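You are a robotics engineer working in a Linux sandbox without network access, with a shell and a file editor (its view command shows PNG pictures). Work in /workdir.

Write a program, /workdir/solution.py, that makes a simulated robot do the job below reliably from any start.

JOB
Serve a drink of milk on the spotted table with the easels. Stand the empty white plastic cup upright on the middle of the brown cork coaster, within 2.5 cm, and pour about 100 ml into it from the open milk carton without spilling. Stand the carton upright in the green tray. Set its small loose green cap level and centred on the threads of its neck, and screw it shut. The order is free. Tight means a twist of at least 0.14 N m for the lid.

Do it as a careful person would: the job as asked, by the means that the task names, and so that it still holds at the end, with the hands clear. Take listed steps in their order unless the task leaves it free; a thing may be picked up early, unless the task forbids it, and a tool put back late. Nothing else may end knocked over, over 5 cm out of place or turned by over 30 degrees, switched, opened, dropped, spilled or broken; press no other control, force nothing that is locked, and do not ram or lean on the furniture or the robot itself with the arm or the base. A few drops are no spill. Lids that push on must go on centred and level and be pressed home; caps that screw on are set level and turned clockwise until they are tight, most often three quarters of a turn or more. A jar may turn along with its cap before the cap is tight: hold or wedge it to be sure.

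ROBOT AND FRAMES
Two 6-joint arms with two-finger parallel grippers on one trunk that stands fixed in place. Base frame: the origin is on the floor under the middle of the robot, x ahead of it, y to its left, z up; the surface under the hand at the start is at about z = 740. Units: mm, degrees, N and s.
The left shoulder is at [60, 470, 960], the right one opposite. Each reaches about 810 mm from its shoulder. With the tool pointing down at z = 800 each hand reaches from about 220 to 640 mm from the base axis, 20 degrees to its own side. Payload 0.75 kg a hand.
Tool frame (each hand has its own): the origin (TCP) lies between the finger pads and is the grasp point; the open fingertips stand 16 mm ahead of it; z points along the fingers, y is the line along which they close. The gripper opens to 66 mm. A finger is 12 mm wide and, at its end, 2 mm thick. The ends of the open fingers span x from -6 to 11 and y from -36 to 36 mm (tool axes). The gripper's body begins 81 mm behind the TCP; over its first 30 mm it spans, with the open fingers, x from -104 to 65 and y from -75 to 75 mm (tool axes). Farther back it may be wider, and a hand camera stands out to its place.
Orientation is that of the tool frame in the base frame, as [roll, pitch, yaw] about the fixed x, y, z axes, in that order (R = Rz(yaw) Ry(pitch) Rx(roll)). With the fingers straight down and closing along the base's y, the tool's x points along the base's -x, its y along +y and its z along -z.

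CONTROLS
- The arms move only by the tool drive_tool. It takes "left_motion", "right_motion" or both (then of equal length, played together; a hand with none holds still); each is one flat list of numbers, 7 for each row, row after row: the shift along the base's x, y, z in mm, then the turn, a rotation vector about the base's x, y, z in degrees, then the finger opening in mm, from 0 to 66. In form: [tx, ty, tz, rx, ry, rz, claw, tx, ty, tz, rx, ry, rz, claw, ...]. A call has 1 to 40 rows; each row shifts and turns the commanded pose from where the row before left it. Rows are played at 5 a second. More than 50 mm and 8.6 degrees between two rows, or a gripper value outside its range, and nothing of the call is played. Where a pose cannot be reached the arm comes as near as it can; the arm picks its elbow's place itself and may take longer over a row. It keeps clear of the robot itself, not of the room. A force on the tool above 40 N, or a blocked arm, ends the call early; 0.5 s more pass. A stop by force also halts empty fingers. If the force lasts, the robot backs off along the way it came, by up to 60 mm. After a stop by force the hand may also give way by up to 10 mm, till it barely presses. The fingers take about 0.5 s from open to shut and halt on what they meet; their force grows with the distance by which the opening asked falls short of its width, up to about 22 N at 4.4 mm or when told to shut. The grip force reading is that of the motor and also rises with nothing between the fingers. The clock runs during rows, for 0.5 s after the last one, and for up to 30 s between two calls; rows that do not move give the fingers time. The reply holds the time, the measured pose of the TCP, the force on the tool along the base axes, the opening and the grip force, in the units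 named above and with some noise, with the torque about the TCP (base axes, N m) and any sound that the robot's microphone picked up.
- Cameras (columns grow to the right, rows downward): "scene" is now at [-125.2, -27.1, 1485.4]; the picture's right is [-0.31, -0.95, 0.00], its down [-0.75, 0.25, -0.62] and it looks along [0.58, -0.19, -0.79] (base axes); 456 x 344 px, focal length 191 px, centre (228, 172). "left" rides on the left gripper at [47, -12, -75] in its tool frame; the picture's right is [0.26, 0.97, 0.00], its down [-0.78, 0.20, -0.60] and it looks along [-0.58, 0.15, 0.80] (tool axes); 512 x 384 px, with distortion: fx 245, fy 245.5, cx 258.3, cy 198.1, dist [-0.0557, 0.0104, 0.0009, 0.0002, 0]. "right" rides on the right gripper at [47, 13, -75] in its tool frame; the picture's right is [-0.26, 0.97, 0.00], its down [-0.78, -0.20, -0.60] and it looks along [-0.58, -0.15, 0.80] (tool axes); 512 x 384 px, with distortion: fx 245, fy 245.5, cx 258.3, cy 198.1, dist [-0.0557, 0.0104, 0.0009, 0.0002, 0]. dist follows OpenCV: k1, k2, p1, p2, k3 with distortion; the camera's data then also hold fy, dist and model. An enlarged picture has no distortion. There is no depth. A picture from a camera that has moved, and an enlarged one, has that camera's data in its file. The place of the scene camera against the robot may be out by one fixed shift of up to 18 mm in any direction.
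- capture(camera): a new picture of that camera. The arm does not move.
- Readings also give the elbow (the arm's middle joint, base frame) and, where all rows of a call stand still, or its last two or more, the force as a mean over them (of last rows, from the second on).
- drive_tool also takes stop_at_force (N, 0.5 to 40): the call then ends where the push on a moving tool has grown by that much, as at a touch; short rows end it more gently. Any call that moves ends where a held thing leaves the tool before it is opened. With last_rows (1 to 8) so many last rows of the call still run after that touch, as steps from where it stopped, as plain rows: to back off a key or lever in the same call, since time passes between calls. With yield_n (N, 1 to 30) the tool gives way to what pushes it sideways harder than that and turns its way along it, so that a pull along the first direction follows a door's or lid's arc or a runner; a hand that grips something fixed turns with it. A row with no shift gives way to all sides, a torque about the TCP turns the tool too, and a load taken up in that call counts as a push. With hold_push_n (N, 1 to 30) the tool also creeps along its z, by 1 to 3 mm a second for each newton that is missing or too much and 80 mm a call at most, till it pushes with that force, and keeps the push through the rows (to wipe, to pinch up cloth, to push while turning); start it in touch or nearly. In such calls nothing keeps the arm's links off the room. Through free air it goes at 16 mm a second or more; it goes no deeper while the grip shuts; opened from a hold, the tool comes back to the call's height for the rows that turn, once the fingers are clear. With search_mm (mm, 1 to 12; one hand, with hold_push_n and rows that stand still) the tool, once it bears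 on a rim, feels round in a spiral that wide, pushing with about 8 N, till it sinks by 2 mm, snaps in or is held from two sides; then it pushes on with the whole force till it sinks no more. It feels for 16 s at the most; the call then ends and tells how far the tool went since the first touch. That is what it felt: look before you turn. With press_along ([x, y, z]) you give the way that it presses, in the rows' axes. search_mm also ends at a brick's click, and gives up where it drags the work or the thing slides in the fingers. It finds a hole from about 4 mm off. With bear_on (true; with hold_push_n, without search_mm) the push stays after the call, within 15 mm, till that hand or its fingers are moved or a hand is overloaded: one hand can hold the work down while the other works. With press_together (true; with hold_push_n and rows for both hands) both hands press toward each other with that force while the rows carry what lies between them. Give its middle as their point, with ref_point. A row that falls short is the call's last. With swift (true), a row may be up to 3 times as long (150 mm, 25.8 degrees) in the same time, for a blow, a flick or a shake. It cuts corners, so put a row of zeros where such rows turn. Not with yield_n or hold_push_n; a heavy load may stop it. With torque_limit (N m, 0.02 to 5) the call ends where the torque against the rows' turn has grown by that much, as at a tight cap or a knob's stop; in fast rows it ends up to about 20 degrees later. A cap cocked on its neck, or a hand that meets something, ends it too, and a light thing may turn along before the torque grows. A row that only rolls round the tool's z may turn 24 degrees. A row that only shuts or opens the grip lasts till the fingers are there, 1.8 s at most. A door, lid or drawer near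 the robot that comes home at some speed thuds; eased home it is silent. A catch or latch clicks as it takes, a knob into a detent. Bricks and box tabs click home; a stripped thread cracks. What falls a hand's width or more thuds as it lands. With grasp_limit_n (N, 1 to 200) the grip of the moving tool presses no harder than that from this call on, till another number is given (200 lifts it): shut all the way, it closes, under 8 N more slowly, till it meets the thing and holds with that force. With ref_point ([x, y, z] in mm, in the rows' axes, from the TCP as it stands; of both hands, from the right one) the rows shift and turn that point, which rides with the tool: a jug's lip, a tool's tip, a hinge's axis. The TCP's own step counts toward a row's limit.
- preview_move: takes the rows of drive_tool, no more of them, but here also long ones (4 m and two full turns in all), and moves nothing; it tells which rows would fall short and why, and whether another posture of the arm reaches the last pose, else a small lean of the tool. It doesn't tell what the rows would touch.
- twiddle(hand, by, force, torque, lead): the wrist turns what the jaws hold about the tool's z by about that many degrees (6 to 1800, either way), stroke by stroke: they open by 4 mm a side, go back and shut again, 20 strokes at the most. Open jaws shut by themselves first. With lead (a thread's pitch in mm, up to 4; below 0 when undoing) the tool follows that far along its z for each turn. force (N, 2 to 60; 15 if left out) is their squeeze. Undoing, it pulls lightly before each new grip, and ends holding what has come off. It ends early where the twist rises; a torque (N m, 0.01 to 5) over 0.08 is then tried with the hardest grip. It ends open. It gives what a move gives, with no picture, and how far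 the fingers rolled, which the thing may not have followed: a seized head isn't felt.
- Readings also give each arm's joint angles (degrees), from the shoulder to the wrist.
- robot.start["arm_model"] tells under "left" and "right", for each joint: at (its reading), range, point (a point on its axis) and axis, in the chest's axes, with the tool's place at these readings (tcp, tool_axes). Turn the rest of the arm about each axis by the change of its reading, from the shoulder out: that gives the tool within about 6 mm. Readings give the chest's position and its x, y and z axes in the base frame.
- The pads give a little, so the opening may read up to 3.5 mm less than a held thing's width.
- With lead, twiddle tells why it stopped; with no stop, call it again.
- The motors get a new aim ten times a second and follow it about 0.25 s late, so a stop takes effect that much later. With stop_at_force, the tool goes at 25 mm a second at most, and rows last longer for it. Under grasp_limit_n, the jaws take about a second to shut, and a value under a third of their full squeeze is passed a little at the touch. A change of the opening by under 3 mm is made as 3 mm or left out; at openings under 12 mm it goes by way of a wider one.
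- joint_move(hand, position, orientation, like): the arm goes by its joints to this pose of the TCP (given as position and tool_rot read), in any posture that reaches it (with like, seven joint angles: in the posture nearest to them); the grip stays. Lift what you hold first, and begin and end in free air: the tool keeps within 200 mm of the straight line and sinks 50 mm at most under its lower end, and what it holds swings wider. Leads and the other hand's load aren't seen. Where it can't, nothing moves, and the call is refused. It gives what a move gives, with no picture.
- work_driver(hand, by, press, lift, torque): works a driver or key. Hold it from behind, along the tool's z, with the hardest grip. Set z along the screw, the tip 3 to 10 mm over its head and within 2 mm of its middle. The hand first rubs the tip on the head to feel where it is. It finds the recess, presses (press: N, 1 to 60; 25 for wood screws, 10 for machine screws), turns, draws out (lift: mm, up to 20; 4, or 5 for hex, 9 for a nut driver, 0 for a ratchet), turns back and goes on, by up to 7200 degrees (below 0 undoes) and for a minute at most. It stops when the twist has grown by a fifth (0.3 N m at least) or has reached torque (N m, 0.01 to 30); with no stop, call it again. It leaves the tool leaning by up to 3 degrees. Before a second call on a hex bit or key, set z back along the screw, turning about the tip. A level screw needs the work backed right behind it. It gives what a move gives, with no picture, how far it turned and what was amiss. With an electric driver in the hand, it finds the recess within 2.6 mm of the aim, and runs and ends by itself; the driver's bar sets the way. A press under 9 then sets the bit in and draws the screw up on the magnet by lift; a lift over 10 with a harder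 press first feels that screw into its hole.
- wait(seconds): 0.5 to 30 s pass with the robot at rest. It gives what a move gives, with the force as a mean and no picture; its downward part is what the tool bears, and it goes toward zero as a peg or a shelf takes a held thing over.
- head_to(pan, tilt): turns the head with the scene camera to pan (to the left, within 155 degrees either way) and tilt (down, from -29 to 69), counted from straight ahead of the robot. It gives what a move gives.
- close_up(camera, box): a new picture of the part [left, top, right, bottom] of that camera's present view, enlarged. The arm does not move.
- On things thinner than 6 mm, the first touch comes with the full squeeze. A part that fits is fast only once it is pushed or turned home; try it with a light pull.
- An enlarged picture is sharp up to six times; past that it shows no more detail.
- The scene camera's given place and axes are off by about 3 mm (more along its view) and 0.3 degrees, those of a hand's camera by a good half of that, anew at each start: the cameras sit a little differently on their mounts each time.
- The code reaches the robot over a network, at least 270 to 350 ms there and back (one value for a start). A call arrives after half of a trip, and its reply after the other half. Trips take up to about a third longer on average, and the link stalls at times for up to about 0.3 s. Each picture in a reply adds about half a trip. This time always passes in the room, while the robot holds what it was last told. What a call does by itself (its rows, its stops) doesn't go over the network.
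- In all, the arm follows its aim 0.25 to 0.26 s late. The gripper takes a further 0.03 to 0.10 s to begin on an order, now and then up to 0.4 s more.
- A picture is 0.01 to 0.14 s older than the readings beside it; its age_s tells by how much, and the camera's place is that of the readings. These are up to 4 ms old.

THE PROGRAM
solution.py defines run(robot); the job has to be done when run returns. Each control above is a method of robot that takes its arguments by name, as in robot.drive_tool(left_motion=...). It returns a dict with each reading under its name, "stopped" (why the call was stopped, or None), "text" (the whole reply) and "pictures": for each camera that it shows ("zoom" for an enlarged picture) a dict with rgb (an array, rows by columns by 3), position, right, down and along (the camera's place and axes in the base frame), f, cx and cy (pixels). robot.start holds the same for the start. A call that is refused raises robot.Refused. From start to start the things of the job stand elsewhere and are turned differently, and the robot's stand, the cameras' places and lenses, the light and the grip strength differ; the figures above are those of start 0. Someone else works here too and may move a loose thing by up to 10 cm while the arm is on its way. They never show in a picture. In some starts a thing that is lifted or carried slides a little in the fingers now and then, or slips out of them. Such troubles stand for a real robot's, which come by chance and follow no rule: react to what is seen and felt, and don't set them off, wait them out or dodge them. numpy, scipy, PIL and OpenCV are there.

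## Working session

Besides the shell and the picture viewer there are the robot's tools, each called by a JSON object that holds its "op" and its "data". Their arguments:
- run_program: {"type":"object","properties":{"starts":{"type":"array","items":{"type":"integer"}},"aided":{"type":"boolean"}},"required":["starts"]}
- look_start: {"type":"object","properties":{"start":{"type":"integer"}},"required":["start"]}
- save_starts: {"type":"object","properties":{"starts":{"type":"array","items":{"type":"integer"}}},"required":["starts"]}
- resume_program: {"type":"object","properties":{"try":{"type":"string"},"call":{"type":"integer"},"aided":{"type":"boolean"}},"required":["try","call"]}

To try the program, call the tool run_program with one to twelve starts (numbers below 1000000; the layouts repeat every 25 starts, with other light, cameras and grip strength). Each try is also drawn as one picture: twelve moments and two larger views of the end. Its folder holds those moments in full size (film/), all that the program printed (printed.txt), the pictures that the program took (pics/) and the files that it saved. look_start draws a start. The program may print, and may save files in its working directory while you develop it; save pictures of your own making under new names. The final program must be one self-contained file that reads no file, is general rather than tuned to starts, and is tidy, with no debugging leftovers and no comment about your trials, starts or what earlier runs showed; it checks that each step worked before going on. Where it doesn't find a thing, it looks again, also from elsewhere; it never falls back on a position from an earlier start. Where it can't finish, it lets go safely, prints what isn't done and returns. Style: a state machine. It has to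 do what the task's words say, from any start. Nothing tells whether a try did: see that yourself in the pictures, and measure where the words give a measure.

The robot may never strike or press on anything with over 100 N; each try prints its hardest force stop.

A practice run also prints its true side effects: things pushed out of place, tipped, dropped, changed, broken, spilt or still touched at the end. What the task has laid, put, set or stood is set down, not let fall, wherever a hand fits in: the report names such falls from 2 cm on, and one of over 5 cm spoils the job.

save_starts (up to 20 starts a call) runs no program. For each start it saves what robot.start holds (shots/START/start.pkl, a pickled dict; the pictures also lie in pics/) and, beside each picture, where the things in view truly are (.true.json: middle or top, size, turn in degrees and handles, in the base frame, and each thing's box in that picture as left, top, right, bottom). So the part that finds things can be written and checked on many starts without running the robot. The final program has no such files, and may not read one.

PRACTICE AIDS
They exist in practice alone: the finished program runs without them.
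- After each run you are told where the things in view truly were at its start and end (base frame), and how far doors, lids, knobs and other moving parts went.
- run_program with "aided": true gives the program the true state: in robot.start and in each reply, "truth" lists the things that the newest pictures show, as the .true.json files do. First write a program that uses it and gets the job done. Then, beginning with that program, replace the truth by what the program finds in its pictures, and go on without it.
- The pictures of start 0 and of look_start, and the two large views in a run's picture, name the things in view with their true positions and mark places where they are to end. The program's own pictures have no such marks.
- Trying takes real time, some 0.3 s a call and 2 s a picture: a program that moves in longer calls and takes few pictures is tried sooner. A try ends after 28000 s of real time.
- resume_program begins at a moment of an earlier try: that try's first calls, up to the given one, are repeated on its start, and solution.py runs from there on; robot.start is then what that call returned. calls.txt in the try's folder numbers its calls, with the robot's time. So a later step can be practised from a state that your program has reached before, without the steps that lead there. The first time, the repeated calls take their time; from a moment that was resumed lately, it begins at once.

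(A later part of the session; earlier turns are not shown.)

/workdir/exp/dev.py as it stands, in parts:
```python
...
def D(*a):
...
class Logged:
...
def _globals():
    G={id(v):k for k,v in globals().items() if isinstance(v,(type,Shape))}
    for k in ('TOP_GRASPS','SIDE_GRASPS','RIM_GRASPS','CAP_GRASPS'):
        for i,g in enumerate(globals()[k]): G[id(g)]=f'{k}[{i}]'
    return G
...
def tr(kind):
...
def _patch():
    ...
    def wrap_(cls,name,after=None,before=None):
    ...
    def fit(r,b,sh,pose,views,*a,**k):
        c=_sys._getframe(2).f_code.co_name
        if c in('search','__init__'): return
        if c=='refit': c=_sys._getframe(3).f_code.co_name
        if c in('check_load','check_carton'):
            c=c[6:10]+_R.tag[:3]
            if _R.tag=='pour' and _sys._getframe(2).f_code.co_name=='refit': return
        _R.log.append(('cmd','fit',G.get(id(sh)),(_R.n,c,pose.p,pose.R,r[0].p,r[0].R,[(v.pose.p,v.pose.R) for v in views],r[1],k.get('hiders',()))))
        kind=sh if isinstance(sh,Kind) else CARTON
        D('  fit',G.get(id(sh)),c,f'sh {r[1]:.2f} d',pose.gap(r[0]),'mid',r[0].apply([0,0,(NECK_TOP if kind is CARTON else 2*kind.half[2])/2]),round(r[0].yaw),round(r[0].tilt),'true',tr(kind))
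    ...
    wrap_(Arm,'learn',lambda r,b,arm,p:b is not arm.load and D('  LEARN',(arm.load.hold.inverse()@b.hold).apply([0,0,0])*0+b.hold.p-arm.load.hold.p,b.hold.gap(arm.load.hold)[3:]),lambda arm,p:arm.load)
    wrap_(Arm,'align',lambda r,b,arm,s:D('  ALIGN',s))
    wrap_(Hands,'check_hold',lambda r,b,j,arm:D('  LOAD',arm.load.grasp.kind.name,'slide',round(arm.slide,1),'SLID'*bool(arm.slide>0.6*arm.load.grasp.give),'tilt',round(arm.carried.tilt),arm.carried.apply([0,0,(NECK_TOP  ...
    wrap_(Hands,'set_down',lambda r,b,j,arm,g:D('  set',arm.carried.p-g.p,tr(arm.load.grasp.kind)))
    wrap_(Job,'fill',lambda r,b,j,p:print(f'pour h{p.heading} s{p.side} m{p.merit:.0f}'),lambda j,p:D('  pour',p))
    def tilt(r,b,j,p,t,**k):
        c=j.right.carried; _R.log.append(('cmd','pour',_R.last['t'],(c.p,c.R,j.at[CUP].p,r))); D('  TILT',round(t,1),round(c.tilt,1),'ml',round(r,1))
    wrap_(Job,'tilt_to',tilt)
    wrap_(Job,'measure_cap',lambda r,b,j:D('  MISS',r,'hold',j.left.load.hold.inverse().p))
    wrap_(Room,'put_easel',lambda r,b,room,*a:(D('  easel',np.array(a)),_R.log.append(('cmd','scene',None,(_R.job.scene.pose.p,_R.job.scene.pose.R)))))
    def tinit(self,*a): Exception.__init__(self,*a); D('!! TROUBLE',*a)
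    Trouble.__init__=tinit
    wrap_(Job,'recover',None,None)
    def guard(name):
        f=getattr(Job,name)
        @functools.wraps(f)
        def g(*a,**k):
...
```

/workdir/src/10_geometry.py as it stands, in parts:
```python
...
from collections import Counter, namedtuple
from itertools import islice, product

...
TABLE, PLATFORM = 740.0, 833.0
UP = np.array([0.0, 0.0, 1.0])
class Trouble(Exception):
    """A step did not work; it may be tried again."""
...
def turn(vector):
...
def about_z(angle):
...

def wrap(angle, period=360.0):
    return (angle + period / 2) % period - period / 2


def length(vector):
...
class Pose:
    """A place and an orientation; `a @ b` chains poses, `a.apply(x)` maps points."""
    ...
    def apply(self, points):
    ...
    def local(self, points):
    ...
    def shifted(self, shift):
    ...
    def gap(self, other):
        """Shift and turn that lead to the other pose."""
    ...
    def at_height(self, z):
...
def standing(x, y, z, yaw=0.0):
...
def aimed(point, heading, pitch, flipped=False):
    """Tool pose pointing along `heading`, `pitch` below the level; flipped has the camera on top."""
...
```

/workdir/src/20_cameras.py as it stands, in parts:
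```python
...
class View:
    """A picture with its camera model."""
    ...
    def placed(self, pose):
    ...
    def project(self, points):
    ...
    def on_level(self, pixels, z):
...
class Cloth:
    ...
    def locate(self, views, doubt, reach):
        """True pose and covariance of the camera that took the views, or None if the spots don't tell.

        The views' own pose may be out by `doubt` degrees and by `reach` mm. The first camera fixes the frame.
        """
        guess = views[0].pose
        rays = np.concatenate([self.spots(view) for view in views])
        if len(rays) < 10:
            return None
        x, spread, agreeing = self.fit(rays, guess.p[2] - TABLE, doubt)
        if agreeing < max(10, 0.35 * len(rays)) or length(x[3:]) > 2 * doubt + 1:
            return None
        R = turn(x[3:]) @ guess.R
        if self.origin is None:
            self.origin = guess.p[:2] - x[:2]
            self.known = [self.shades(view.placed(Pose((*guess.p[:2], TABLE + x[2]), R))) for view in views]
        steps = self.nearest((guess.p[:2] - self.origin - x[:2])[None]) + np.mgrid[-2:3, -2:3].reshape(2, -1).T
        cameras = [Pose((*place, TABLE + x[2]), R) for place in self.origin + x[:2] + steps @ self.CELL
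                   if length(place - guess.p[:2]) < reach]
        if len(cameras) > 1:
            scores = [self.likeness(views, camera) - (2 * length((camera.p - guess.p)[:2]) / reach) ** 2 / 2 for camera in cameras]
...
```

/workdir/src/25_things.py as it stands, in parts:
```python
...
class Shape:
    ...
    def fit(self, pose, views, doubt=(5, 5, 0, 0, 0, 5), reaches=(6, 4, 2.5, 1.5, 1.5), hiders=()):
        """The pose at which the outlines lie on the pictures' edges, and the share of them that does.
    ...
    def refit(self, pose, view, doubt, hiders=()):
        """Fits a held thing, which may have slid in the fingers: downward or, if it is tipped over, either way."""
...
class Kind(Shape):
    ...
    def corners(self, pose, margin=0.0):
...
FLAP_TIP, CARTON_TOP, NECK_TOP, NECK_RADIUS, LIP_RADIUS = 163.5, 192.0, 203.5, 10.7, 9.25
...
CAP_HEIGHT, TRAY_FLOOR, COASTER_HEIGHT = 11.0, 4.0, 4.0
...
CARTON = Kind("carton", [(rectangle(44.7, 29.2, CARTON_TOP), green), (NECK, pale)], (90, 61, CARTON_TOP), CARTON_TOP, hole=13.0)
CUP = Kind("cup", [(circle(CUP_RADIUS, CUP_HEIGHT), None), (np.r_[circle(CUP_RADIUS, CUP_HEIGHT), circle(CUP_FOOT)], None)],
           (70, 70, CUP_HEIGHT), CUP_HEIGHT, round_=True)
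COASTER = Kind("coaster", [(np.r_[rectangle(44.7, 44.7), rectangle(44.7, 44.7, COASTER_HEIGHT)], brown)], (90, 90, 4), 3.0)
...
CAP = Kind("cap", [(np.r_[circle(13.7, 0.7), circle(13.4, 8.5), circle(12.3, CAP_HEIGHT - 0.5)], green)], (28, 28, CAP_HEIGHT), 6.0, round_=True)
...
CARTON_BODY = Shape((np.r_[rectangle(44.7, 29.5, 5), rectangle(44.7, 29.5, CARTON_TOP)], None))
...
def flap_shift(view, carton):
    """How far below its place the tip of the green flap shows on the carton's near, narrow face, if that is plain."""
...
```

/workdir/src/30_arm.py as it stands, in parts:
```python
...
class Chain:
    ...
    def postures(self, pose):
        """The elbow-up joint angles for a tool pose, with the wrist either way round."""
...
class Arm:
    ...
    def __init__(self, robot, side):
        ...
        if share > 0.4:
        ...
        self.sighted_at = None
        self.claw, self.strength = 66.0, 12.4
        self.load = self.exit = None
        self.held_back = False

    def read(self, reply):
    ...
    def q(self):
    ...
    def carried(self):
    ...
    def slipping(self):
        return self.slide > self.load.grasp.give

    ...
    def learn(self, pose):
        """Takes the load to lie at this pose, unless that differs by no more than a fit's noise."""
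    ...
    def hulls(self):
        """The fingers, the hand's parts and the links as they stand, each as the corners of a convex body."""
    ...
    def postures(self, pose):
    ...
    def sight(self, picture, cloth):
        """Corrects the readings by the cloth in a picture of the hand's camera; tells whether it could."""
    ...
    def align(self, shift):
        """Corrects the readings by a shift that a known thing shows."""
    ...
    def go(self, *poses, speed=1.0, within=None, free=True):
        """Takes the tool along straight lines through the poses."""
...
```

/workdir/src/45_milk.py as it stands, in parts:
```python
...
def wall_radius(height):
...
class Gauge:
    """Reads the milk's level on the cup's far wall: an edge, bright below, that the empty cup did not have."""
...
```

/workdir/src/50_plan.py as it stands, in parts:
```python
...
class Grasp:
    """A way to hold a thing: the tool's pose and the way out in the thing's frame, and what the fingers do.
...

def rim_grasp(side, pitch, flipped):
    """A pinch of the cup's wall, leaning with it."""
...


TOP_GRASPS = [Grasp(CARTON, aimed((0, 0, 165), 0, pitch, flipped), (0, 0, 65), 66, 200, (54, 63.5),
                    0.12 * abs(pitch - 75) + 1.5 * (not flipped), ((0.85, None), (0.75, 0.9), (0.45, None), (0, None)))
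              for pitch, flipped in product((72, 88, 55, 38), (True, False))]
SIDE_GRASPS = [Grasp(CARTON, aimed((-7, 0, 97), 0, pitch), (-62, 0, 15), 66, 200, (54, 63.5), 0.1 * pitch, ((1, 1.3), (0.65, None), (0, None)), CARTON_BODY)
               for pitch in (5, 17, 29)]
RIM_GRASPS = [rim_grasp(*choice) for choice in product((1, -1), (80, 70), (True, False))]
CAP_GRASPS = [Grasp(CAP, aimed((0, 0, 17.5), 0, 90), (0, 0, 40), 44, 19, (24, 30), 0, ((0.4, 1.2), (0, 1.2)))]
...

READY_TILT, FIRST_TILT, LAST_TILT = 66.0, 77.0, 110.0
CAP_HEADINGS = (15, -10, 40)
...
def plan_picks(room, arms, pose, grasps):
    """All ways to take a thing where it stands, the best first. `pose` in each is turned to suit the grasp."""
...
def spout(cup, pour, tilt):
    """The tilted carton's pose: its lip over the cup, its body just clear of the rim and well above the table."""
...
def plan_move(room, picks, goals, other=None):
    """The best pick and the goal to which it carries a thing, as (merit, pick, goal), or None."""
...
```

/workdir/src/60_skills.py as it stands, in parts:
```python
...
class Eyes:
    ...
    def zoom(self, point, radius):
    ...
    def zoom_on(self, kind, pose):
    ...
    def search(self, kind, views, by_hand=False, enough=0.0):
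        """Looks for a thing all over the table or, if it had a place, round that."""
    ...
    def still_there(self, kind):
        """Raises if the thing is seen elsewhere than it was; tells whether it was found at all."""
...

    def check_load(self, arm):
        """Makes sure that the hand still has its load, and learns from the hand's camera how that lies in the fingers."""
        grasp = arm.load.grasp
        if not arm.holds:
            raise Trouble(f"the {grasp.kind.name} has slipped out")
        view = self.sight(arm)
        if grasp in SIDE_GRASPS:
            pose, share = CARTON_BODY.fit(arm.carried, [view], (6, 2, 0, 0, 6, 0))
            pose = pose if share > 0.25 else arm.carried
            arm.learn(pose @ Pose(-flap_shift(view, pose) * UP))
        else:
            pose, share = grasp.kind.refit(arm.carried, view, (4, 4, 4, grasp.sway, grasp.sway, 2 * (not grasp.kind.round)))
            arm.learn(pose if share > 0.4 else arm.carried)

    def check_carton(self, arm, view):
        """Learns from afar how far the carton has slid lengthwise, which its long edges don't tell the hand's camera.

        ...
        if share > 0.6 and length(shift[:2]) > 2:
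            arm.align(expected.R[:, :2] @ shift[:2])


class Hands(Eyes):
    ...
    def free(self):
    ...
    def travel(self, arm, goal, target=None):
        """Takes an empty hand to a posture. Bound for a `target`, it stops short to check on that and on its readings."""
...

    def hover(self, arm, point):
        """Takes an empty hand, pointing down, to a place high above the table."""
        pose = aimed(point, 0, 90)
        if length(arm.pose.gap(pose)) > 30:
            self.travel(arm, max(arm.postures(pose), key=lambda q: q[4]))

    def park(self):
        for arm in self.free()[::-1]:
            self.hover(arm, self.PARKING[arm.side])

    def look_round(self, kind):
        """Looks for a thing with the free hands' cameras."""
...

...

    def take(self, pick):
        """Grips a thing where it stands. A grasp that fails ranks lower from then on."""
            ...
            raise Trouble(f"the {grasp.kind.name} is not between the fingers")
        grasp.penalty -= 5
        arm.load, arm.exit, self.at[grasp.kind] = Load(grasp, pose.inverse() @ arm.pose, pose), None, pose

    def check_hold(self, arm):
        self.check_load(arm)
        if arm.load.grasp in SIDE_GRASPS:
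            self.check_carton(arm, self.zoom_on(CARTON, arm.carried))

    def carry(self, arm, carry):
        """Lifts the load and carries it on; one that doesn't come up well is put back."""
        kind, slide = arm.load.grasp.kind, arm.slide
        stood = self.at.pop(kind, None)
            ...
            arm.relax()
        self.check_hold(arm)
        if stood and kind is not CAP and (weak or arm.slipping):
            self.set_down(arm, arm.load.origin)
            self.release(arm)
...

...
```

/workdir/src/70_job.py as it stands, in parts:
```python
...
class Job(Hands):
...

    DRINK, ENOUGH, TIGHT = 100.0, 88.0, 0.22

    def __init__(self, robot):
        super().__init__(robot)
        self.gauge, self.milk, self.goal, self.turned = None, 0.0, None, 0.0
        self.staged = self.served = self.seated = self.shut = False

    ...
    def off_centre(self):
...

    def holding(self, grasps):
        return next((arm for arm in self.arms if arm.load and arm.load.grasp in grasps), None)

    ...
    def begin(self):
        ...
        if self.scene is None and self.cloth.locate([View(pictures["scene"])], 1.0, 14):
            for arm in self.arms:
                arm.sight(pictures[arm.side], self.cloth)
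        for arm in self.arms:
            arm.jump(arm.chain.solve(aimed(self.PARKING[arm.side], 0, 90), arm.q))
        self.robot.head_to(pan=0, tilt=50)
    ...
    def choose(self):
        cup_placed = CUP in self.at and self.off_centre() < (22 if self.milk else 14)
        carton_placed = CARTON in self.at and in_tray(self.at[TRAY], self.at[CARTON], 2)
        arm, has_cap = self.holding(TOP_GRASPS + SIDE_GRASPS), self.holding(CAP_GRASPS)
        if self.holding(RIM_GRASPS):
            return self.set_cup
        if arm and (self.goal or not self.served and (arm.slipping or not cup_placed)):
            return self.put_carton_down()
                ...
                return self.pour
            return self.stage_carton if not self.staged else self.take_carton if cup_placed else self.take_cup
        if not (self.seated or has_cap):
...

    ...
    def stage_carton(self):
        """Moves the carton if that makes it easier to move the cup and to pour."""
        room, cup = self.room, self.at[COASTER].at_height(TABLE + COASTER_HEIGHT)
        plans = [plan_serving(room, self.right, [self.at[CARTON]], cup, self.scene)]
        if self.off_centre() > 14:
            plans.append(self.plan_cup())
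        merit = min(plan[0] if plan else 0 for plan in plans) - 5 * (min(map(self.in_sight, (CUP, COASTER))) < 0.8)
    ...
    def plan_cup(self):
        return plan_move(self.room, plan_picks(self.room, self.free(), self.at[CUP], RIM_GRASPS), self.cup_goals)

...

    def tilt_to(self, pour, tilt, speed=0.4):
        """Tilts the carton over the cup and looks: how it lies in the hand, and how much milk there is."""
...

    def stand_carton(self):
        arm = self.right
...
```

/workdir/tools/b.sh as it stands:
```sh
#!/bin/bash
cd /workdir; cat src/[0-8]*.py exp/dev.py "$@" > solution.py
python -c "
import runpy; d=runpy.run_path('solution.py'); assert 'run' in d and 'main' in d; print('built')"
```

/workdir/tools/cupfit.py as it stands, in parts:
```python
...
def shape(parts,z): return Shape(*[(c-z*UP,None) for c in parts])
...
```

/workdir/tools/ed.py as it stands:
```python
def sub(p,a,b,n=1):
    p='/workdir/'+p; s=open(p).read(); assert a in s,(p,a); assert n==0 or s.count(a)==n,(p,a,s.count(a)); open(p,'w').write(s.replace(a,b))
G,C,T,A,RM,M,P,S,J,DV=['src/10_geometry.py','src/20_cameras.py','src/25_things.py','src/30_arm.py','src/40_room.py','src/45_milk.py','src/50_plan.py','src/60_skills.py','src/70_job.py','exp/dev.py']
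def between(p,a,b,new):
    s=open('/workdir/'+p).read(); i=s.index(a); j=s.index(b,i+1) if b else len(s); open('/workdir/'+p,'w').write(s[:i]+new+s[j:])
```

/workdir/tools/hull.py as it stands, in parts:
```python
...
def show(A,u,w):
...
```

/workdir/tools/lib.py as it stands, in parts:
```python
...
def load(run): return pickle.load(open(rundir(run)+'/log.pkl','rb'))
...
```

View /workdir/view/a.png

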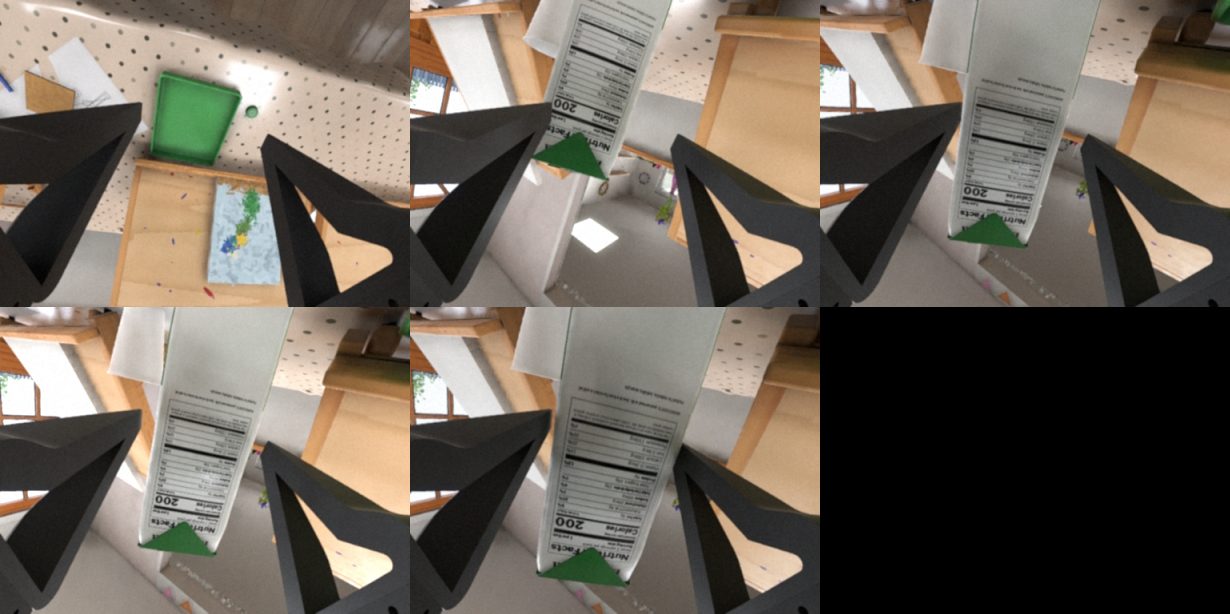

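```bash
cd /workdir; cat > /tmp/a.py <<'E'
import glob,re,collections
W=collections.defaultdict(list); low=[]
for d in sorted(glob.glob('/workdir/runs/04[1345]*')):
    g=None; body=None; cart=0
    for l in open(d+'/debug.txt'):
        m=re.search(r'pick \w+ (\w+)_GRASPS',l)
        if m: g=m[1]
        m=re.search(r'grip \w \(0, \d+\) ([\d.]+)',l)
        if m: W[g].append(float(m[1]))
        m=re.search(r'fit (CARTON_BODY|CARTON|CUP|CAP) load\w+ sh ([\d.]+)',l)
        if m:
            if m[1]=='CARTON_BODY' or body is None or body[0]!=m[1]: body=(m[1],float(m[2])); cart=0
            else: body=(m[1],max(body[1],float(m[2])))
        m=re.search(r'fit CARTON cart\w+ sh ([\d.]+)',l) or re.search(r'refit ([\d.]+)',l)
        if m: cart=max(cart,float(m[1]))
        if ('LOAD' in l or 'TILT' in l) and body:
            if body[1]<0.45: low.append((d.split('/')[-1],l.split(']')[0],body,cart))
            body=None
for k,v in W.items(): print(k,sorted(v)[:4],sorted(v)[len(v)//2],sorted(v)[-6:],len(v))
print(len(low))
for x in low[:60]: print(x)
E
python /tmp/a.py
```

```text
TOP [59.8, 59.9, 59.9, 60.0] 60.1 [60.2, 60.3, 60.3, 60.3, 60.3, 60.3] 24
RIM [0.0, 2.2, 2.6, 2.9] 4.3 [5.3, 5.4, 6.5, 6.5, 7.2, 8.0] 37
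SIDE [26.3, 60.0, 60.0, 60.0] 60.3 [60.5, 60.5, 60.5, 60.5, 61.4, 62.6] 41
CAP [26.1, 26.1, 26.1, 26.1] 26.3 [26.5, 26.5, 26.5, 26.5, 26.5, 26.5] 50
720
('041_start13', '[125 266', ('CARTON_BODY', 0.26), 0.97)
('041_start13', '[128 274', ('CARTON_BODY', 0.3), 0.74)
('041_start13', '[132 278', ('CARTON_BODY', 0.3), 0.79)
('041_start13', '[135 283', ('CARTON_BODY', 0.27), 0.8)
('041_start13', '[138 286', ('CARTON_BODY', 0.3), 0.86)
('041_start13', '[141 289', ('CARTON_BODY', 0.32), 0.89)
('041_start13', '[144 292', ('CARTON_BODY', 0.2), 0.9)
('041_start13', '[147 296', ('CARTON_BODY', 0.28), 0.94)
('041_start13', '[150 299', ('CARTON_BODY', 0.32), 0.97)
('041_start13', '[153 302', ('CARTON_BODY', 0.28), 0.97)
('041_start13', '[156 305', ('CARTON_BODY', 0.3), 0.96)
('041_start13', '[159 309', ('CARTON_BODY', 0.3), 0.96)
('041_start13', '[162 312', ('CARTON_BODY', 0.29), 0.98)
('041_start13', '[165 315', ('CARTON_BODY', 0.31), 0.96)
('041_start13', '[168 318', ('CARTON_BODY', 0.3), 0.92)
('041_start13', '[171 321', ('CARTON_BODY', 0.32), 0.84)
('041_start13', '[174 324', ('CARTON_BODY', 0.3), 0.83)
('041_start13', '[177 328', ('CARTON_BODY', 0.29), 0.81)
('041_start13', '[180 331', ('CARTON_BODY', 0.29), 0.78)
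('041_start13', '[183 334', ('CARTON_BODY', 0.29), 0.77)
('041_start13', '[186 337', ('CARTON_BODY', 0.3), 0.72)
('041_start13', '[189 340', ('CARTON_BODY', 0.29), 0.74)
('041_start13', '[192 343', ('CARTON_BODY', 0.29), 0.75)
('041_start13', '[195 346', ('CARTON_BODY', 0.29), 0.72)
('041_start13', '[198 350', ('CARTON_BODY', 0.3), 0.7)
('041_start13', '[201 353', ('CARTON_BODY', 0.28), 0.72)
('041_start13', '[204 356', ('CARTON_BODY', 0.31), 0.7)
('041_start13', '[207 358', ('CARTON_BODY', 0.33), 0.68)
('041_start13', '[210 361', ('CARTON_BODY', 0.29), 0.69)
('041_start13', '[213 365', ('CARTON_BODY', 0.34), 0.97)
('041_start13', '[217 372', ('CARTON_BODY', 0.29), 0.97)
('041_start13', '[222 384', ('CARTON_BODY', 0.3), 0)
('041_start13', '[225 391', ('CARTON_BODY', 0.3), 0)
('041_start17', '[93 215', ('CARTON_BODY', 0.29), 0.92)
('041_start17', '[96 223', ('CARTON_BODY', 0.32), 0.97)
('041_start17', '[100 228', ('CARTON_BODY', 0.33), 0.97)
('041_start17', '[103 232', ('CARTON_BODY', 0.3), 0.9)
('041_start17', '[106 235', ('CARTON_BODY', 0.27), 0.87)
('041_start17', '[109 238', ('CARTON_BODY', 0.3), 0.89)
('041_start17', '[112 241', ('CARTON_BODY', 0.31), 0.89)
('041_start17', '[115 244', ('CARTON_BODY', 0.31), 0.89)
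('041_start17', '[118 247', ('CARTON_BODY', 0.3), 0.88)
('041_start17', '[121 250', ('CARTON_BODY', 0.32), 0.8)
('041_start17', '[124 252', ('CARTON_BODY', 0.31), 0.82)
('041_start17', '[127 256', ('CARTON_BODY', 0.29), 0.8)
('041_start17', '[130 259', ('CARTON_BODY', 0.32), 0.78)
('041_start17', '[133 262', ('CARTON_BODY', 0.31), 0.77)
('041_start17', '[136 265', ('CARTON_BODY', 0.3), 0.75)
('041_start17', '[139 268', ('CARTON_BODY', 0.3), 0.71)
('041_start17', '[142 271', ('CARTON_BODY', 0.3), 0.7)
('041_start17', '[145 274', ('CARTON_BODY', 0.33), 0.69)
('041_start17', '[148 276', ('CARTON_BODY', 0.33), 0.66)
('041_start17', '[151 279', ('CARTON_BODY', 0.33), 0.62)
('041_start17', '[154 282', ('CARTON_BODY', 0.34), 0.62)
('041_start17', '[157 285', ('CARTON_BODY', 0.33), 0.64)
('041_start17', '[160 288', ('CARTON_BODY', 0.34), 0.61)
('041_start17', '[163 291', ('CARTON_BODY', 0.35), 0.62)
('041_start17', '[166 294', ('CARTON_BODY', 0.35), 0.56)
('041_start17', '[169 297', ('CARTON_BODY', 0.32), 0.6)
('041_start17', '[172 300', ('CARTON_BODY', 0.34), 0.57)
```

```bash
cd /workdir; sed -i 's/if body\[1\]<0.45: low/if body[1]<(0.25 if body[0]=="CARTON_BODY" else 0.4) and cart<0.4: low/' /tmp/a.py; python /tmp/a.py | tail -n +5 | awk '{k=$1; c[k]++; if(c[k]<=5) print}' | head -60
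```

```text
45
('041_start17', '[203 353', ('CARTON_BODY', 0.21), 0)
('044_start0', '[213 345', ('CARTON_BODY', 0.07), 0)
('045_start137', '[90 209', ('CARTON_BODY', 0.18), 0.11)
('045_start137', '[93 216', ('CARTON_BODY', 0.23), 0.13)
('045_start137', '[97 221', ('CARTON_BODY', 0.21), 0.12)
('045_start137', '[100 226', ('CARTON_BODY', 0.2), 0.08)
('045_start137', '[103 230', ('CARTON_BODY', 0.19), 0.08)
('045_start141', '[238 412', ('CARTON_BODY', 0.22), 0)
```

```bash
cd /workdir; grep -n "^\[2[0-3][0-9] " runs/045_start141/debug.txt | cut -c1-200 | head -70
```

```text
298:[200 337]   relax [ 0.1  0.5  0.6  0.6  0.1 -0.2]
299:[200 337]   set [1.6 6.7 1. ] ([374.0, 47.0, 842.0], 23.0, 1)
300:[200 337] == let_go cpu 66
301:[201 338]   relax [ 0.2 -0.1 -0.3  0.3  0.1 -0.1]
302:[202 340]   grip r (66,) 66.0 0.1 moved [-0.   0.1  0.3]
303:[203 340]    TRUTH MOVED long life milk carton [374.0, 51.0, 841.0] -> [368.0, 48.0, 841.0] 32.0 0
304:[203 343]   go r [300.2  12.3 856.5] gap [-0.4 -0.1  2.3 -0.1  0.3 -0. ] calls 1 open 66.0 F [ 0.   4.5 -2.9]
305:[203 343] == survey cpu 66
306:[205 349]   jump r [ 82.6  23.6 102.1  68.2 -16.4 -44.1] -> [ 88.7   8.6 104.8  47.   17.3 -36.5]
307:[208 359]   fit CARTON confirm sh 0.96 d [-7.1 -0.2 -0.   0.  -0.   9.3] mid [357.4  40.9 841.7] 32 0 true ([368.0, 48.0, 841.0], 32.0, 0)
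308:[209 359]   fit CUP confirm sh 0.83 d [ 0.7  1.6  0.  -0.   0.   1.2] mid [411.1 -81.5 785.5] 3 0 true ([421.0, -74.0, 786.0], 99.0, 0)
309:[209 359]   in_sight tray 0.82
310:[210 359]   fit TRAY confirm sh 0.70 d [ 1.2 -0.1 -0.  -0.   0.   0. ] mid [431.5 182.5 752.5] 0 0 true ([440.0, 190.0, 752.0], -90.0, 0)
311:[210 359]   in_sight coaster 0.78
312:[211 359]   fit COASTER confirm sh 0.97 d [-0.2  0.4  0.  -0.  -0.   0.2] mid [397.9 -81.4 742. ] 64 0 true ([408.0, -74.0, 742.0], 64.0, 0)
313:[211 359] == take_carton cpu 67
314:[211 359]   pick right SIDE_GRASPS[1] yaw 32 merit 20 [ 70.5  44.8  96.3  56.2 -45.8 -33. ]
315:[213 371]   jump r [ 79.8   4.9 111.2  30.   16.4 -24.2] -> [ 83.2   5.6 111.1  31.2  13.7 -24.2]
316:[214 373]   jump r [ 82.9   4.9 111.2  30.7  14.2 -23.7] -> [ 79.7  20.2 110.2  43.8 -16.9 -26.5]
317:[216 376]   sight right True [1.6 2.4 1.  0.3 0.1 0. ]
318:[217 376]   fit CARTON confirm sh 0.92 d [-0.1 -0.   0.   0.  -0.   0. ] mid [357.3  40.9 841.8] 32 0 true ([368.0, 48.0, 841.0], 32.0, 0)
319:[219 380]   sight right True [ 1.1 -0.2 -0.3 -0.  -0.  -0.1]
320:[219 380]   fit CARTON_BODY aim sh 0.89 d [ 1.4  1.4  2.1 -0.  -0.   0.7] mid [358.8  42.3 843.8] 33 0 true ([368.0, 48.0, 841.0], 32.0, 0)
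321:[221 385]   go r [300.8   5.  854.1] gap [ 0.7 -0.5 -0.4 -0.3 -0.2 -0.2] calls 2 open 66.0 F [ 1.3  4.3 -5. ]
322:[222 385]   sight right True [ 0.8  0.3 -0.7  0.1 -0.  -0.1]
323:[222 385]   fit CARTON_BODY aim sh 0.88 d [-0.1  0.   0.5 -0.  -0.   0.2] mid [358.8  42.3 844.3] 33 0 true ([368.0, 48.0, 841.0], 32.0, 0)
324:[223 388]   go r [319.1  16.6 849.3] gap [ 0.6 -0.7  0.6 -0.  -0.2  0.1] calls 1 open 66.0 F [-0.4 -0.7 -2.6]
325:[224 388]   sight right False [ 1.  -0.1 -0.6  0.2  0.1 -0.2]
326:[224 388]   fit CARTON_BODY aim sh 0.84 d [ 0.1 -0.2  1.3 -0.  -0.  -0.6] mid [358.9  42.2 845.6] 32 0 true ([368.0, 48.0, 841.0], 32.0, 0)
327:[225 392]   go r [353.   38.4 840.9] gap [-0.4 -1.  -1.4 -0.   0.1  0.1] calls 1 open 66.0 F [ 2.2  6.2 -4.6]
328:[226 394]   grip r (0, 200) 60.3 32.5 moved [ 0.  -0.2 -0.1]
329:[226 394] == stand_carton cpu 71
330:[226 394]   carry merit 25  [array([ 411.7,  383. , 1035. ]), array([ 411.9,  383. , 1034. ]), array([ 412. ,  382.9, 1033. ])] q [12.5  3.4 90.6 -0.  85.6 27.9] burden 7.6
331:[227 395]   go l [ 411.7  383.  1035. ] gap [ 0.6 -0.  -0.2 -0.1  0.1  0.1] calls 1 open 26.3 F [-0.5 -0.9 -4. ]
332:[228 395]   sight left True [ 0.2  0.2  0.3 -0.1 -0.1  0.1]
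333:[228 395]   fit CAP g sh 0.93 d [-0.1  0.4 -2.6 -0.   0.  -0. ] mid [ 410.8  383.2 1020.3] 15 0 true ([421.0, 390.0, 1022.0], 116.0, 0)
334:[228 395]   LEARN [-0.   0.4 -2.6] [ 0. -0. -0.]
335:[228 395]   LOAD cap slide 3.1 SLID tilt 0 [ 410.8  383.2 1020.3] ([421.0, 390.0, 1022.0], 116.0, 0)
336:[229 398]   go l [ 412.   382.9 1035.6] gap [-0.7 -1.   0.1 -0.1 -0.1 -0.2] calls 1 open 26.3 F [ 5.6 -1.2  3.7]
337:[230 398]   sight left True [-0.1  0.2  0.2 -0.1 -0.1  0.1]
338:[230 398]   fit CAP g sh 0.95 d [ 0.1  0.1 -0.5 -0.   0.   0. ] mid [ 412.   384.2 1020.1] 15 0 true ([422.0, 391.0, 1023.0], 116.0, 0)
339:[230 398]   LOAD cap slide 3.1 SLID tilt 0 [ 411.9  384.1 1020.6] ([422.0, 391.0, 1023.0], 116.0, 0)
340:[230 398]   in_sight tray 0.81
341:[231 398]   fit TRAY confirm sh 0.69 d [ 0.3  0.  -0.  -0.   0.   0. ] mid [431.7 182.5 752.5] 0 0 true ([440.0, 190.0, 752.0], -90.0, 0)
342:[231 398]   carry merit 10  [array([353.4,  39.2, 883.3]), array([373.6, 100.4, 883.3]), array([393.7, 161.6, 883.3])] q [ 70.5  44.3  96.4  56.2 -45.5 -33.4] burden 11.8
343:[233 405]   go r [353.4  39.2 883.3] gap [-0.6  1.3  0.7  0.1 -0.2  0.4] calls 2 open 60.2 F [ 0.5  1.5 -6.8]
344:[234 405]   fit CARTON_BODY loadsta sh 0.27 d [ 0.1  0.5 -0.   0.4 -0.7 -0. ] mid [359.6  40.9 885.4] 32 1 true ([369.0, 47.0, 879.0], 32.0, 0)
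345:[235 405]   fit CARTON g sh 0.96 d [-2.5 -1.4 -5.9  0.2 -0.4 -0.2] mid [357.7  39.4 879.5] 32 0 true ([369.0, 47.0, 879.0], 32.0, 0)
346:[235 405]   LEARN [ 0.   0.  -8.9] [ 0. -0. -0.]
347:[235 405]   ALIGN [-0.8 -1.9  0. ]
348:[235 405]   LOAD carton slide 10.2 SLID tilt 0 [360.   39.3 876.5] ([369.0, 47.0, 879.0], 32.0, 0)
349:[236 412]   go r [393.7 161.6 892.2] gap [ 1.   0.5 -5.  -0.2  0.4 -0.5] calls 1 open 60.2 F [ 0.2 -2.6 -2.6]
350:[237 412]   fit CARTON_BODY loadsta sh 0.22 d [-0.8 -0.6 -0.   0.2 -0.1  0. ] mid [395.  166.5 891.7] 75 1 true ([406.0, 174.0, 889.0], 75.0, 1)
351:[238 412]   fit CARTON g sh 0.90 d [-1.3 -0.6 -1.6  0.4  0.1 -0. ] mid [394.7 166.1 890.1] 75 1 true ([406.0, 174.0, 889.0], 75.0, 1)
352:[238 412]   LEARN [ 0.  -0.  -2.8] [-0.  0. -0.]
353:[238 412]   LOAD carton slide 13.0 SLID tilt 1 [395.9 167.4 888.9] ([406.0, 174.0, 889.0], 75.0, 1)
354:[238 412]   in_sight tray 0.56
355:[239 412]   fit TRAY confirm sh 0.71 d [ 0.  -0.1 -0.  -0.  -0.  -0.1] mid [431.8 182.5 752.5] 0 0 true ([440.0, 190.0, 752.0], -90.0, 0)
```

```bash
cd /workdir; cat > /tmp/a.py <<'E'
exec(open('/workdir/tools/lib.py').read())
rng=np.random.default_rng(0); R=[];N=[]
for d in sorted(glob.glob('/workdir/runs/04[45]*')):
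    if '136' in d or '137' in d: continue
    L=pickle.load(open(d+'/log.pkl','rb')); sp=None;cup=None;prev=None;k=0
    for e in L:
        if e[0]=='cmd' and e[1]=='scene': sp=Pose(*e[3])
        if e[0]=='close_up': last=e[3]['pictures']['zoom']
        if e[0]=='cmd' and e[1]=='pour':
            v=View(last).placed(sp); cup=cup or standing(*e[3][2]); H=[CARTON.corners(Pose(e[3][0],e[3][1]),3)]
            c2,sh=CUP.fit(cup,[v],(5,5,0,0,0,0),hiders=H)
            if prev: N.append((sh/prev,length(c2.p-cup.p),sh))
            if e[3][3]>0 and k<2:
                k+=1
                for dist in (12,18,25,40):
                    for a in rng.uniform(0,360,3):
                        g=c2.shifted(dist*about_z(a)[:,0]); c3,s3=CUP.fit(g,[v],(5,5,0,0,0,0),hiders=H); R.append((dist,s3/sh,length(c3.p-g.p),s3))
            cup,prev=c2,sh
N=np.array(N);R=np.array(R)
print('normal ratio',np.sort(N[:,0])[:8],'move',np.sort(N[:,1])[-5:],'share',np.sort(N[:,2])[:5])
for dist in (12,18,25,40):
    r=R[(R[:,0]==dist)&(R[:,2]<8)]; print(dist,len(r),(R[:,0]==dist).sum(),np.sort(r[:,1])[-6:],np.sort(r[:,3])[-6:])
E
time python /tmp/a.py
```

```text
normal ratio [0.75 0.8  0.87 0.9  0.9  0.91 0.92 0.92] move [1.91 2.03 2.35 3.25 3.86] share [0.43 0.45 0.48 0.48 0.49]
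12 65 96 [0.5  0.51 0.52 0.52 0.53 0.53] [0.39 0.4  0.4  0.41 0.42 0.46]
18 90 96 [0.44 0.45 0.45 0.47 0.51 0.62] [0.35 0.36 0.36 0.37 0.43 0.47]
25 93 96 [0.43 0.44 0.45 0.53 0.56 0.65] [0.35 0.36 0.36 0.37 0.38 0.49]
40 94 96 [0.45 0.46 0.46 0.49 0.51 0.64] [0.37 0.38 0.39 0.41 0.41 0.44]
real	0m24.549s
user	0m23.124s
sys	0m0.989s
```

```bash
cd /workdir; cat > /tmp/e.py <<'E'
exec(open('/workdir/tools/ed.py').read())
sub(G,'''def wrap(angle, period=360.0):
    return (angle + period / 2) % period - period / 2''','''def wrap(angle):
    return (angle + 180) % 360 - 180''')
sub(C,"agreeing < max(10, 0.35 * len(rays))","agreeing < max(12, 0.4 * len(rays))")
sub(C,"if len(rays) < 10:","if len(rays) < 12:")
sub(A,'''        self.claw, self.strength = 66.0, 12.4
''','''        self.claw, self.strength, self.leniency = 66.0, 12.4, 1.0
''')
sub(A,"return self.slide > self.load.grasp.give","return self.slide > self.leniency * self.load.grasp.give")
between(P,"def rim_grasp(","TOP_GRASPS =",'''def rim_grasps(height):
    """Pinches of the cup's wall, leaning with it."""
    grasps = []
    for side, pitch, flipped in product((1, -1), (80, 70), (True, False)):
        tool = Pose((-3, side * wall_radius(height), height), turn([-side * 6.5, 0, 0]) @ aimed((0, 0, 0), 0, pitch, flipped).R)
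        penalty = 0.6 * (80 - pitch) + 2 * (not flipped)
        grasps.append(Grasp(CUP, tool, -58 * tool.R[:, 2], 32, 14, (0.8, 12), penalty, ((0.6, 2.5), (0, None))))
    return grasps


''')
sub(P,"RIM_GRASPS = [rim_grasp(*choice) for choice in product((1, -1), (80, 70), (True, False))]","EMPTY_CUP_GRASPS, FULL_CUP_GRASPS = rim_grasps(67), rim_grasps(73)")
sub(P,"(54, 63.5)","(56, 62.2)",2)
sub(DV,"'RIM_GRASPS'","'EMPTY_CUP_GRASPS','FULL_CUP_GRASPS'")
between(S,"    def check_load(","    def check_carton(",'''    def check_load(self, arm):
        """Makes sure that the hand still has its load, and learns from the hand's camera how that lies; tells whether it could."""
        grasp = arm.load.grasp
        if not arm.holds:
            raise Trouble(f"the {grasp.kind.name} has slipped out")
        view = self.sight(arm)
        if grasp in SIDE_GRASPS:
            pose, share = CARTON_BODY.fit(arm.carried, [view], (6, 2, 0, 0, 6, 0))
            pose = pose if share > 0.25 else arm.carried
            arm.learn(pose @ Pose(-flap_shift(view, pose) * UP))
            return share > 0.25
        pose, share = grasp.kind.refit(arm.carried, view, (4, 4, 4, grasp.sway, grasp.sway, 2 * (not grasp.kind.round)))
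        arm.learn(pose if share > 0.4 else arm.carried)
        return share > 0.4

''')
sub(S,'''            arm.align(expected.R[:, :2] @ shift[:2])
''','''            arm.align(expected.R[:, :2] @ shift[:2])
        return share > 0.27
''')
between(S,"    def hover(","    def park(",'''    def hover(self, arm, point):
        """Takes an empty hand, pointing down, to a place high above the table."""
        pose = aimed(point, 0, 90)
        if not arm.postures(pose):
            raise Trouble("the arm does not reach there")
        if length(arm.pose.gap(pose)) > 30:
            self.travel(arm, max(arm.postures(pose), key=lambda q: q[4]))

''')
between(S,"    def look_round(","    def take(",'''    def lookouts(self, arm):
        """Places for a hand to look from: first over what the carton hides from the scene camera."""
        if CARTON not in self.at:
            return self.LOOKOUTS[arm.side]
        x, y, _ = self.scene.on_level(self.scene.project(self.at[CARTON].apply(0.7 * CARTON_TOP * UP)), TABLE)
        return [(x - back, y + aside, 1040) for back, aside in ((35, 0), (90, -100), (90, 100))] + self.LOOKOUTS[arm.side]

    def look_round(self, kind):
        """Looks for a thing with the free hands' cameras."""
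        for arm in (self.free() if kind is not CAP else self.free()[::-1]):
            for point in self.lookouts(arm):
                with suppress(Trouble):
                    self.hover(arm, point)
                    if self.search(kind, [self.sight(arm)], by_hand=True, enough=0.6 * (kind is CUP)):
                        break
            self.park()
            if kind in self.at:
                return
        raise Trouble(f"the {kind.name} can't be found")

    def aim(self, arm, grasp, pose):
        """The pose of a thing as the hand's camera sees it from close by. From the side, other edges compete with the carton's."""
        kind, view = grasp.kind, self.sight(arm)
        doubt = 5, 5, grasp.depth_doubt, 0, 0, 2 * (not kind.round)
        fits = [grasp.shape.fit(pose, [view], doubt, (9, 6, 4, 2.5, 1.5, 1.5))]
        if grasp in SIDE_GRASPS:
            fits += [grasp.shape.fit(pose @ Pose((0, aside, 0)), [view], doubt, (2.5, 1.5, 1.5)) for aside in range(-6, 7, 2)]
        seen, share = max(fits, key=lambda fit: fit[1] - 0.02 * abs(pose.local(fit[0].p)[0]))
        if share < 0.35:
            raise Trouble(f"the {kind.name} is not in front of the hand")
        return seen

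''')
sub(G,"from itertools import","from contextlib import suppress\nfrom itertools import")
sub(S,'''        grasp.penalty -= 5
''','''        if grasp.kind is CARTON:
            self.still_there(CARTON)
        grasp.penalty -= 5
''')
between(S,"    def check_hold(","    def carry(",'''    def check_hold(self, arm):
        """Checks the load; tells whether it lies about as it was taken, which a carton held by its sides has to show."""
        seen = self.check_load(arm)
        if arm.load.grasp not in SIDE_GRASPS:
            return True
        return self.check_carton(arm, self.zoom_on(CARTON, arm.carried)) or seen

''')
sub(S,'''        self.check_hold(arm)
        if stood and kind is not CAP and (weak or arm.slipping):
''','''        firm = self.check_hold(arm) and not arm.slipping
        if stood and kind is not CAP and (weak or not firm):
            arm.leniency += 0.15
''')
sub(J,'''    def holding(self, grasps):
        return next((arm for arm in self.arms if arm.load and arm.load.grasp in grasps), None)''','''    def holding(self, kind):
        return next((arm for arm in self.arms if arm.load and arm.load.grasp.kind is kind), None)''')
sub(J,"self.holding(TOP_GRASPS + SIDE_GRASPS)","self.holding(CARTON)",0)
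sub(J,"self.holding(RIM_GRASPS)","self.holding(CUP)",0)
sub(J,"self.holding(CAP_GRASPS)","self.holding(CAP)",0)
sub(J,'''        for arm in self.arms:
            if arm.sighted_at is None:
                self.sight(arm)
''','''        for arm in self.arms:
            self.sight(arm)
''')
sub(J,'''        carton_placed = CARTON in''','''        cup_ready = cup_placed or self.milk > 0
        carton_placed = CARTON in''')
sub(J,"(arm.slipping or not cup_placed)","(arm.slipping or not cup_ready)")
sub(J,"self.take_carton if cup_placed else self.take_cup","self.take_carton if cup_ready else self.take_cup")
sub(J,'''        room, cup = self.room, self.at[COASTER].at_height(TABLE + COASTER_HEIGHT)
''','''        room, cup = self.room, self.at[CUP] if self.milk else self.at[COASTER].at_height(TABLE + COASTER_HEIGHT)
''')
sub(J,"        if self.off_centre() > 14:\n","        if self.off_centre() > 14 and not self.milk:\n")
sub(J,'''        return plan_move(self.room, plan_picks(self.room, self.free(), self.at[CUP], RIM_GRASPS), self.cup_goals)''','''        grasps = FULL_CUP_GRASPS if self.milk else EMPTY_CUP_GRASPS
        return plan_move(self.room, plan_picks(self.room, self.free(), self.at[CUP], grasps), self.cup_goals)''')
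sub(J,"self.gauge, self.milk, self.goal, self.turned = None, 0.0, None, 0.0","self.gauge = self.goal = None\n        self.milk = self.cup_share = self.turned = 0.0")
between(J,"    def tilt_to(","    def stand_carton(",'''    def watch_cup(self, view):
        """Follows the cup's small shifts under the stream; raises if it has left its place."""
        cup, share = CUP.fit(self.at[CUP], [view], hiders=[CARTON.corners(self.right.carried, 3)])
        if share < 0.68 * self.cup_share or share > 0.35 and length(cup.p - self.at[CUP].p) > 8:
            raise Trouble("the cup has left its place")
        self.at[CUP], self.cup_share = cup if share > 0.35 else self.at[CUP], share

    def tilt_to(self, pour, tilt, speed=0.4):
        """Tilts the carton over the cup and looks: where the cup is, how the carton lies in the hand, and how much milk there is."""
        arm = self.right
        self.cup_share *= abs(tilt - arm.carried.tilt) < 4 and tilt > READY_TILT
        arm.go(spout(self.at[CUP], pour, tilt) @ arm.load.hold, speed=speed)
        view = self.zoom(self.at[CUP].p + 95 * UP, 66)
        self.watch_cup(view)
        self.check_load(arm)
        self.check_carton(arm, view)
        hiders = [CARTON.corners(arm.carried, 3), *arm.hulls()]
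        if tilt <= READY_TILT and not self.milk:
            self.gauge = Gauge(self.at[CUP], view, hiders)
        return self.gauge.read(self.at[CUP], view, hiders)

    def fill(self, pour):
        """Tilts on by small steps, keeps the flow to a thin stream, stops ahead of the mark, and reads the level at rest."""
        tilt, flow = FIRST_TILT, 0.0
        self.milk = self.tilt_to(pour, READY_TILT) or self.milk
        for _ in range(120):
            since = self.right.time
            seen = self.tilt_to(pour, tilt)
            span = self.right.time - since
            if self.milk:
                surprise = np.clip(seen - self.milk - flow * span, -10, 20) if seen else 0.0
                self.milk, flow = self.milk + flow * span + 0.7 * surprise, max(flow + 0.4 * surprise / span, 0)
            elif seen:
                self.milk, flow = seen, np.clip(seen / 8, 2.5, 4) * (1 + (tilt < LEVEL_TILT))
            dry = tilt >= LAST_TILT and flow < 0.5
            if self.milk + (0.5 + span / 2) * flow > self.DRINK or dry:
                self.tilt_to(pour, tilt - 14, speed=1.0)
                self.robot.wait(seconds=3)
                self.milk, flow = self.tilt_to(pour, tilt - 14) or self.tilt_to(pour, tilt - 7) or seen, 0.0
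                self.served = self.milk > self.ENOUGH or dry
                if self.served:
                    return
            else:
                step = np.clip(0.35 + 0.15 * (self.FLOW - flow), 0, 1) if self.milk else 0.9 if tilt < LEVEL_TILT else 0.45
                tilt = min(tilt + step, LAST_TILT)
        raise Trouble("the cup does not fill")

''')
sub(J,"DRINK, ENOUGH, TIGHT = 100.0, 88.0, 0.22","DRINK, ENOUGH, FLOW, TIGHT = 100.0, 88.0, 2.8, 0.22")
sub(P,"READY_TILT, FIRST_TILT, LAST_TILT = 66.0, 77.0, 110.0","READY_TILT, FIRST_TILT, LEVEL_TILT, LAST_TILT = 66.0, 77.0, 91.0, 110.0")
sub(DV,"        if c in('search','__init__'): return\n","        if c in('search','__init__','<listcomp>') or c=='aim' and len(a)>1 and len(a[1])==3: return\n        if c=='watch_cup': return D(f'  cup sh {r[1]:.2f} d',pose.gap(r[0])[:2],tr(CUP))\n        if c=='g': c='held'\n")
sub(DV,"    wrap_(Job,'measure_cap'","    wrap_(Hands,'aim',lambda r,b,j,arm,g,p:g in SIDE_GRASPS and D('  aimed',p.local(r.p)))\n    wrap_(Job,'measure_cap'")
E
python /tmp/e.py && tools/b.sh && python tools/sg.py 045_start140 044_start4 | cut -c1-300; cat tools/s.py
```

```text
built
044_start4 0l:13 0r:20 13l:0 16l:1 18l!:x 20l!:x 22l!:x 44r:6 47r:0 49r:0 77r!:x 80r!:x 82r!:x 110r!:x 112r!:x 114r!:x 213l:1 216l:0 219l:0 223l:0 225l:2 239l:0 241l:1 242l:0 249l:0 258l:0
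045_start140 0l:15 0r:18 14l:x 18l!:x 22l!:x 24l!:x 55r!:18 58r!:1 70r!:1 73r!:x 85r!:1 88r!:0 100r!:1 103r!:0 107r!:0 119r!:1 122r!:1 134r!:1 137r!:0 149r!:1 152r!:1 164r!:1 167r!:0 169r!:x
import sys,glob,re
for d in sorted(glob.glob(f'/workdir/runs/{sys.argv[1]}*')):
    try: L=open(d+'/debug.txt').read().replace('np.float64','').splitlines()
    except FileNotFoundError: print(d,'no debug'); continue
    print('##',d.split('/')[-1],' '.join(re.sub(r'_GRASPS','',m.group(1)[0]+m.group(2)) for l in L for m in [re.search(r'pick (\w+) (\S+)',l)] if m))
    sh={}
    for l in L:
        m=re.search(r'fit (\w+) (\w+) sh ([\d.]+)',l)
        if m: sh.setdefault(m.group(1)[:8]+':'+m.group(2)[:8],[]).append(float(m.group(3)))
        if any(k in l for k in('TROUBLE','SOUND','SLID ')): print('  ',l[:150])
    if len(sys.argv)>2: print('   min:',' '.join(f'{k}={min(v):.2f}' for k,v in sh.items()))
    T=[(float(m.group(1)),float(m.group(2))) for l in L for m in [re.search(r'TILT \S+ (\S+) ml (\S+)',l)] if m]
    print('   pour',' '.join(f'{t:.0f}:{v:.0f}' for t,v in T if v>0))
    R=[(int(m.group(1)),m.group(2)) for l in L for m in [re.search(r'roll (\S+) q5 \S+ twist (\S+)',l)] if m]
    M=[m.group(1) for l in L for m in [re.search(r'MISS (\[.*?\] hold \[.*?\])',l)] if m]
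    print('   cap',M[-1:] ,len(M),'turned',sum(a for a,_ in R if a>0),' '.join(t for a,t in R[-5:]))
```

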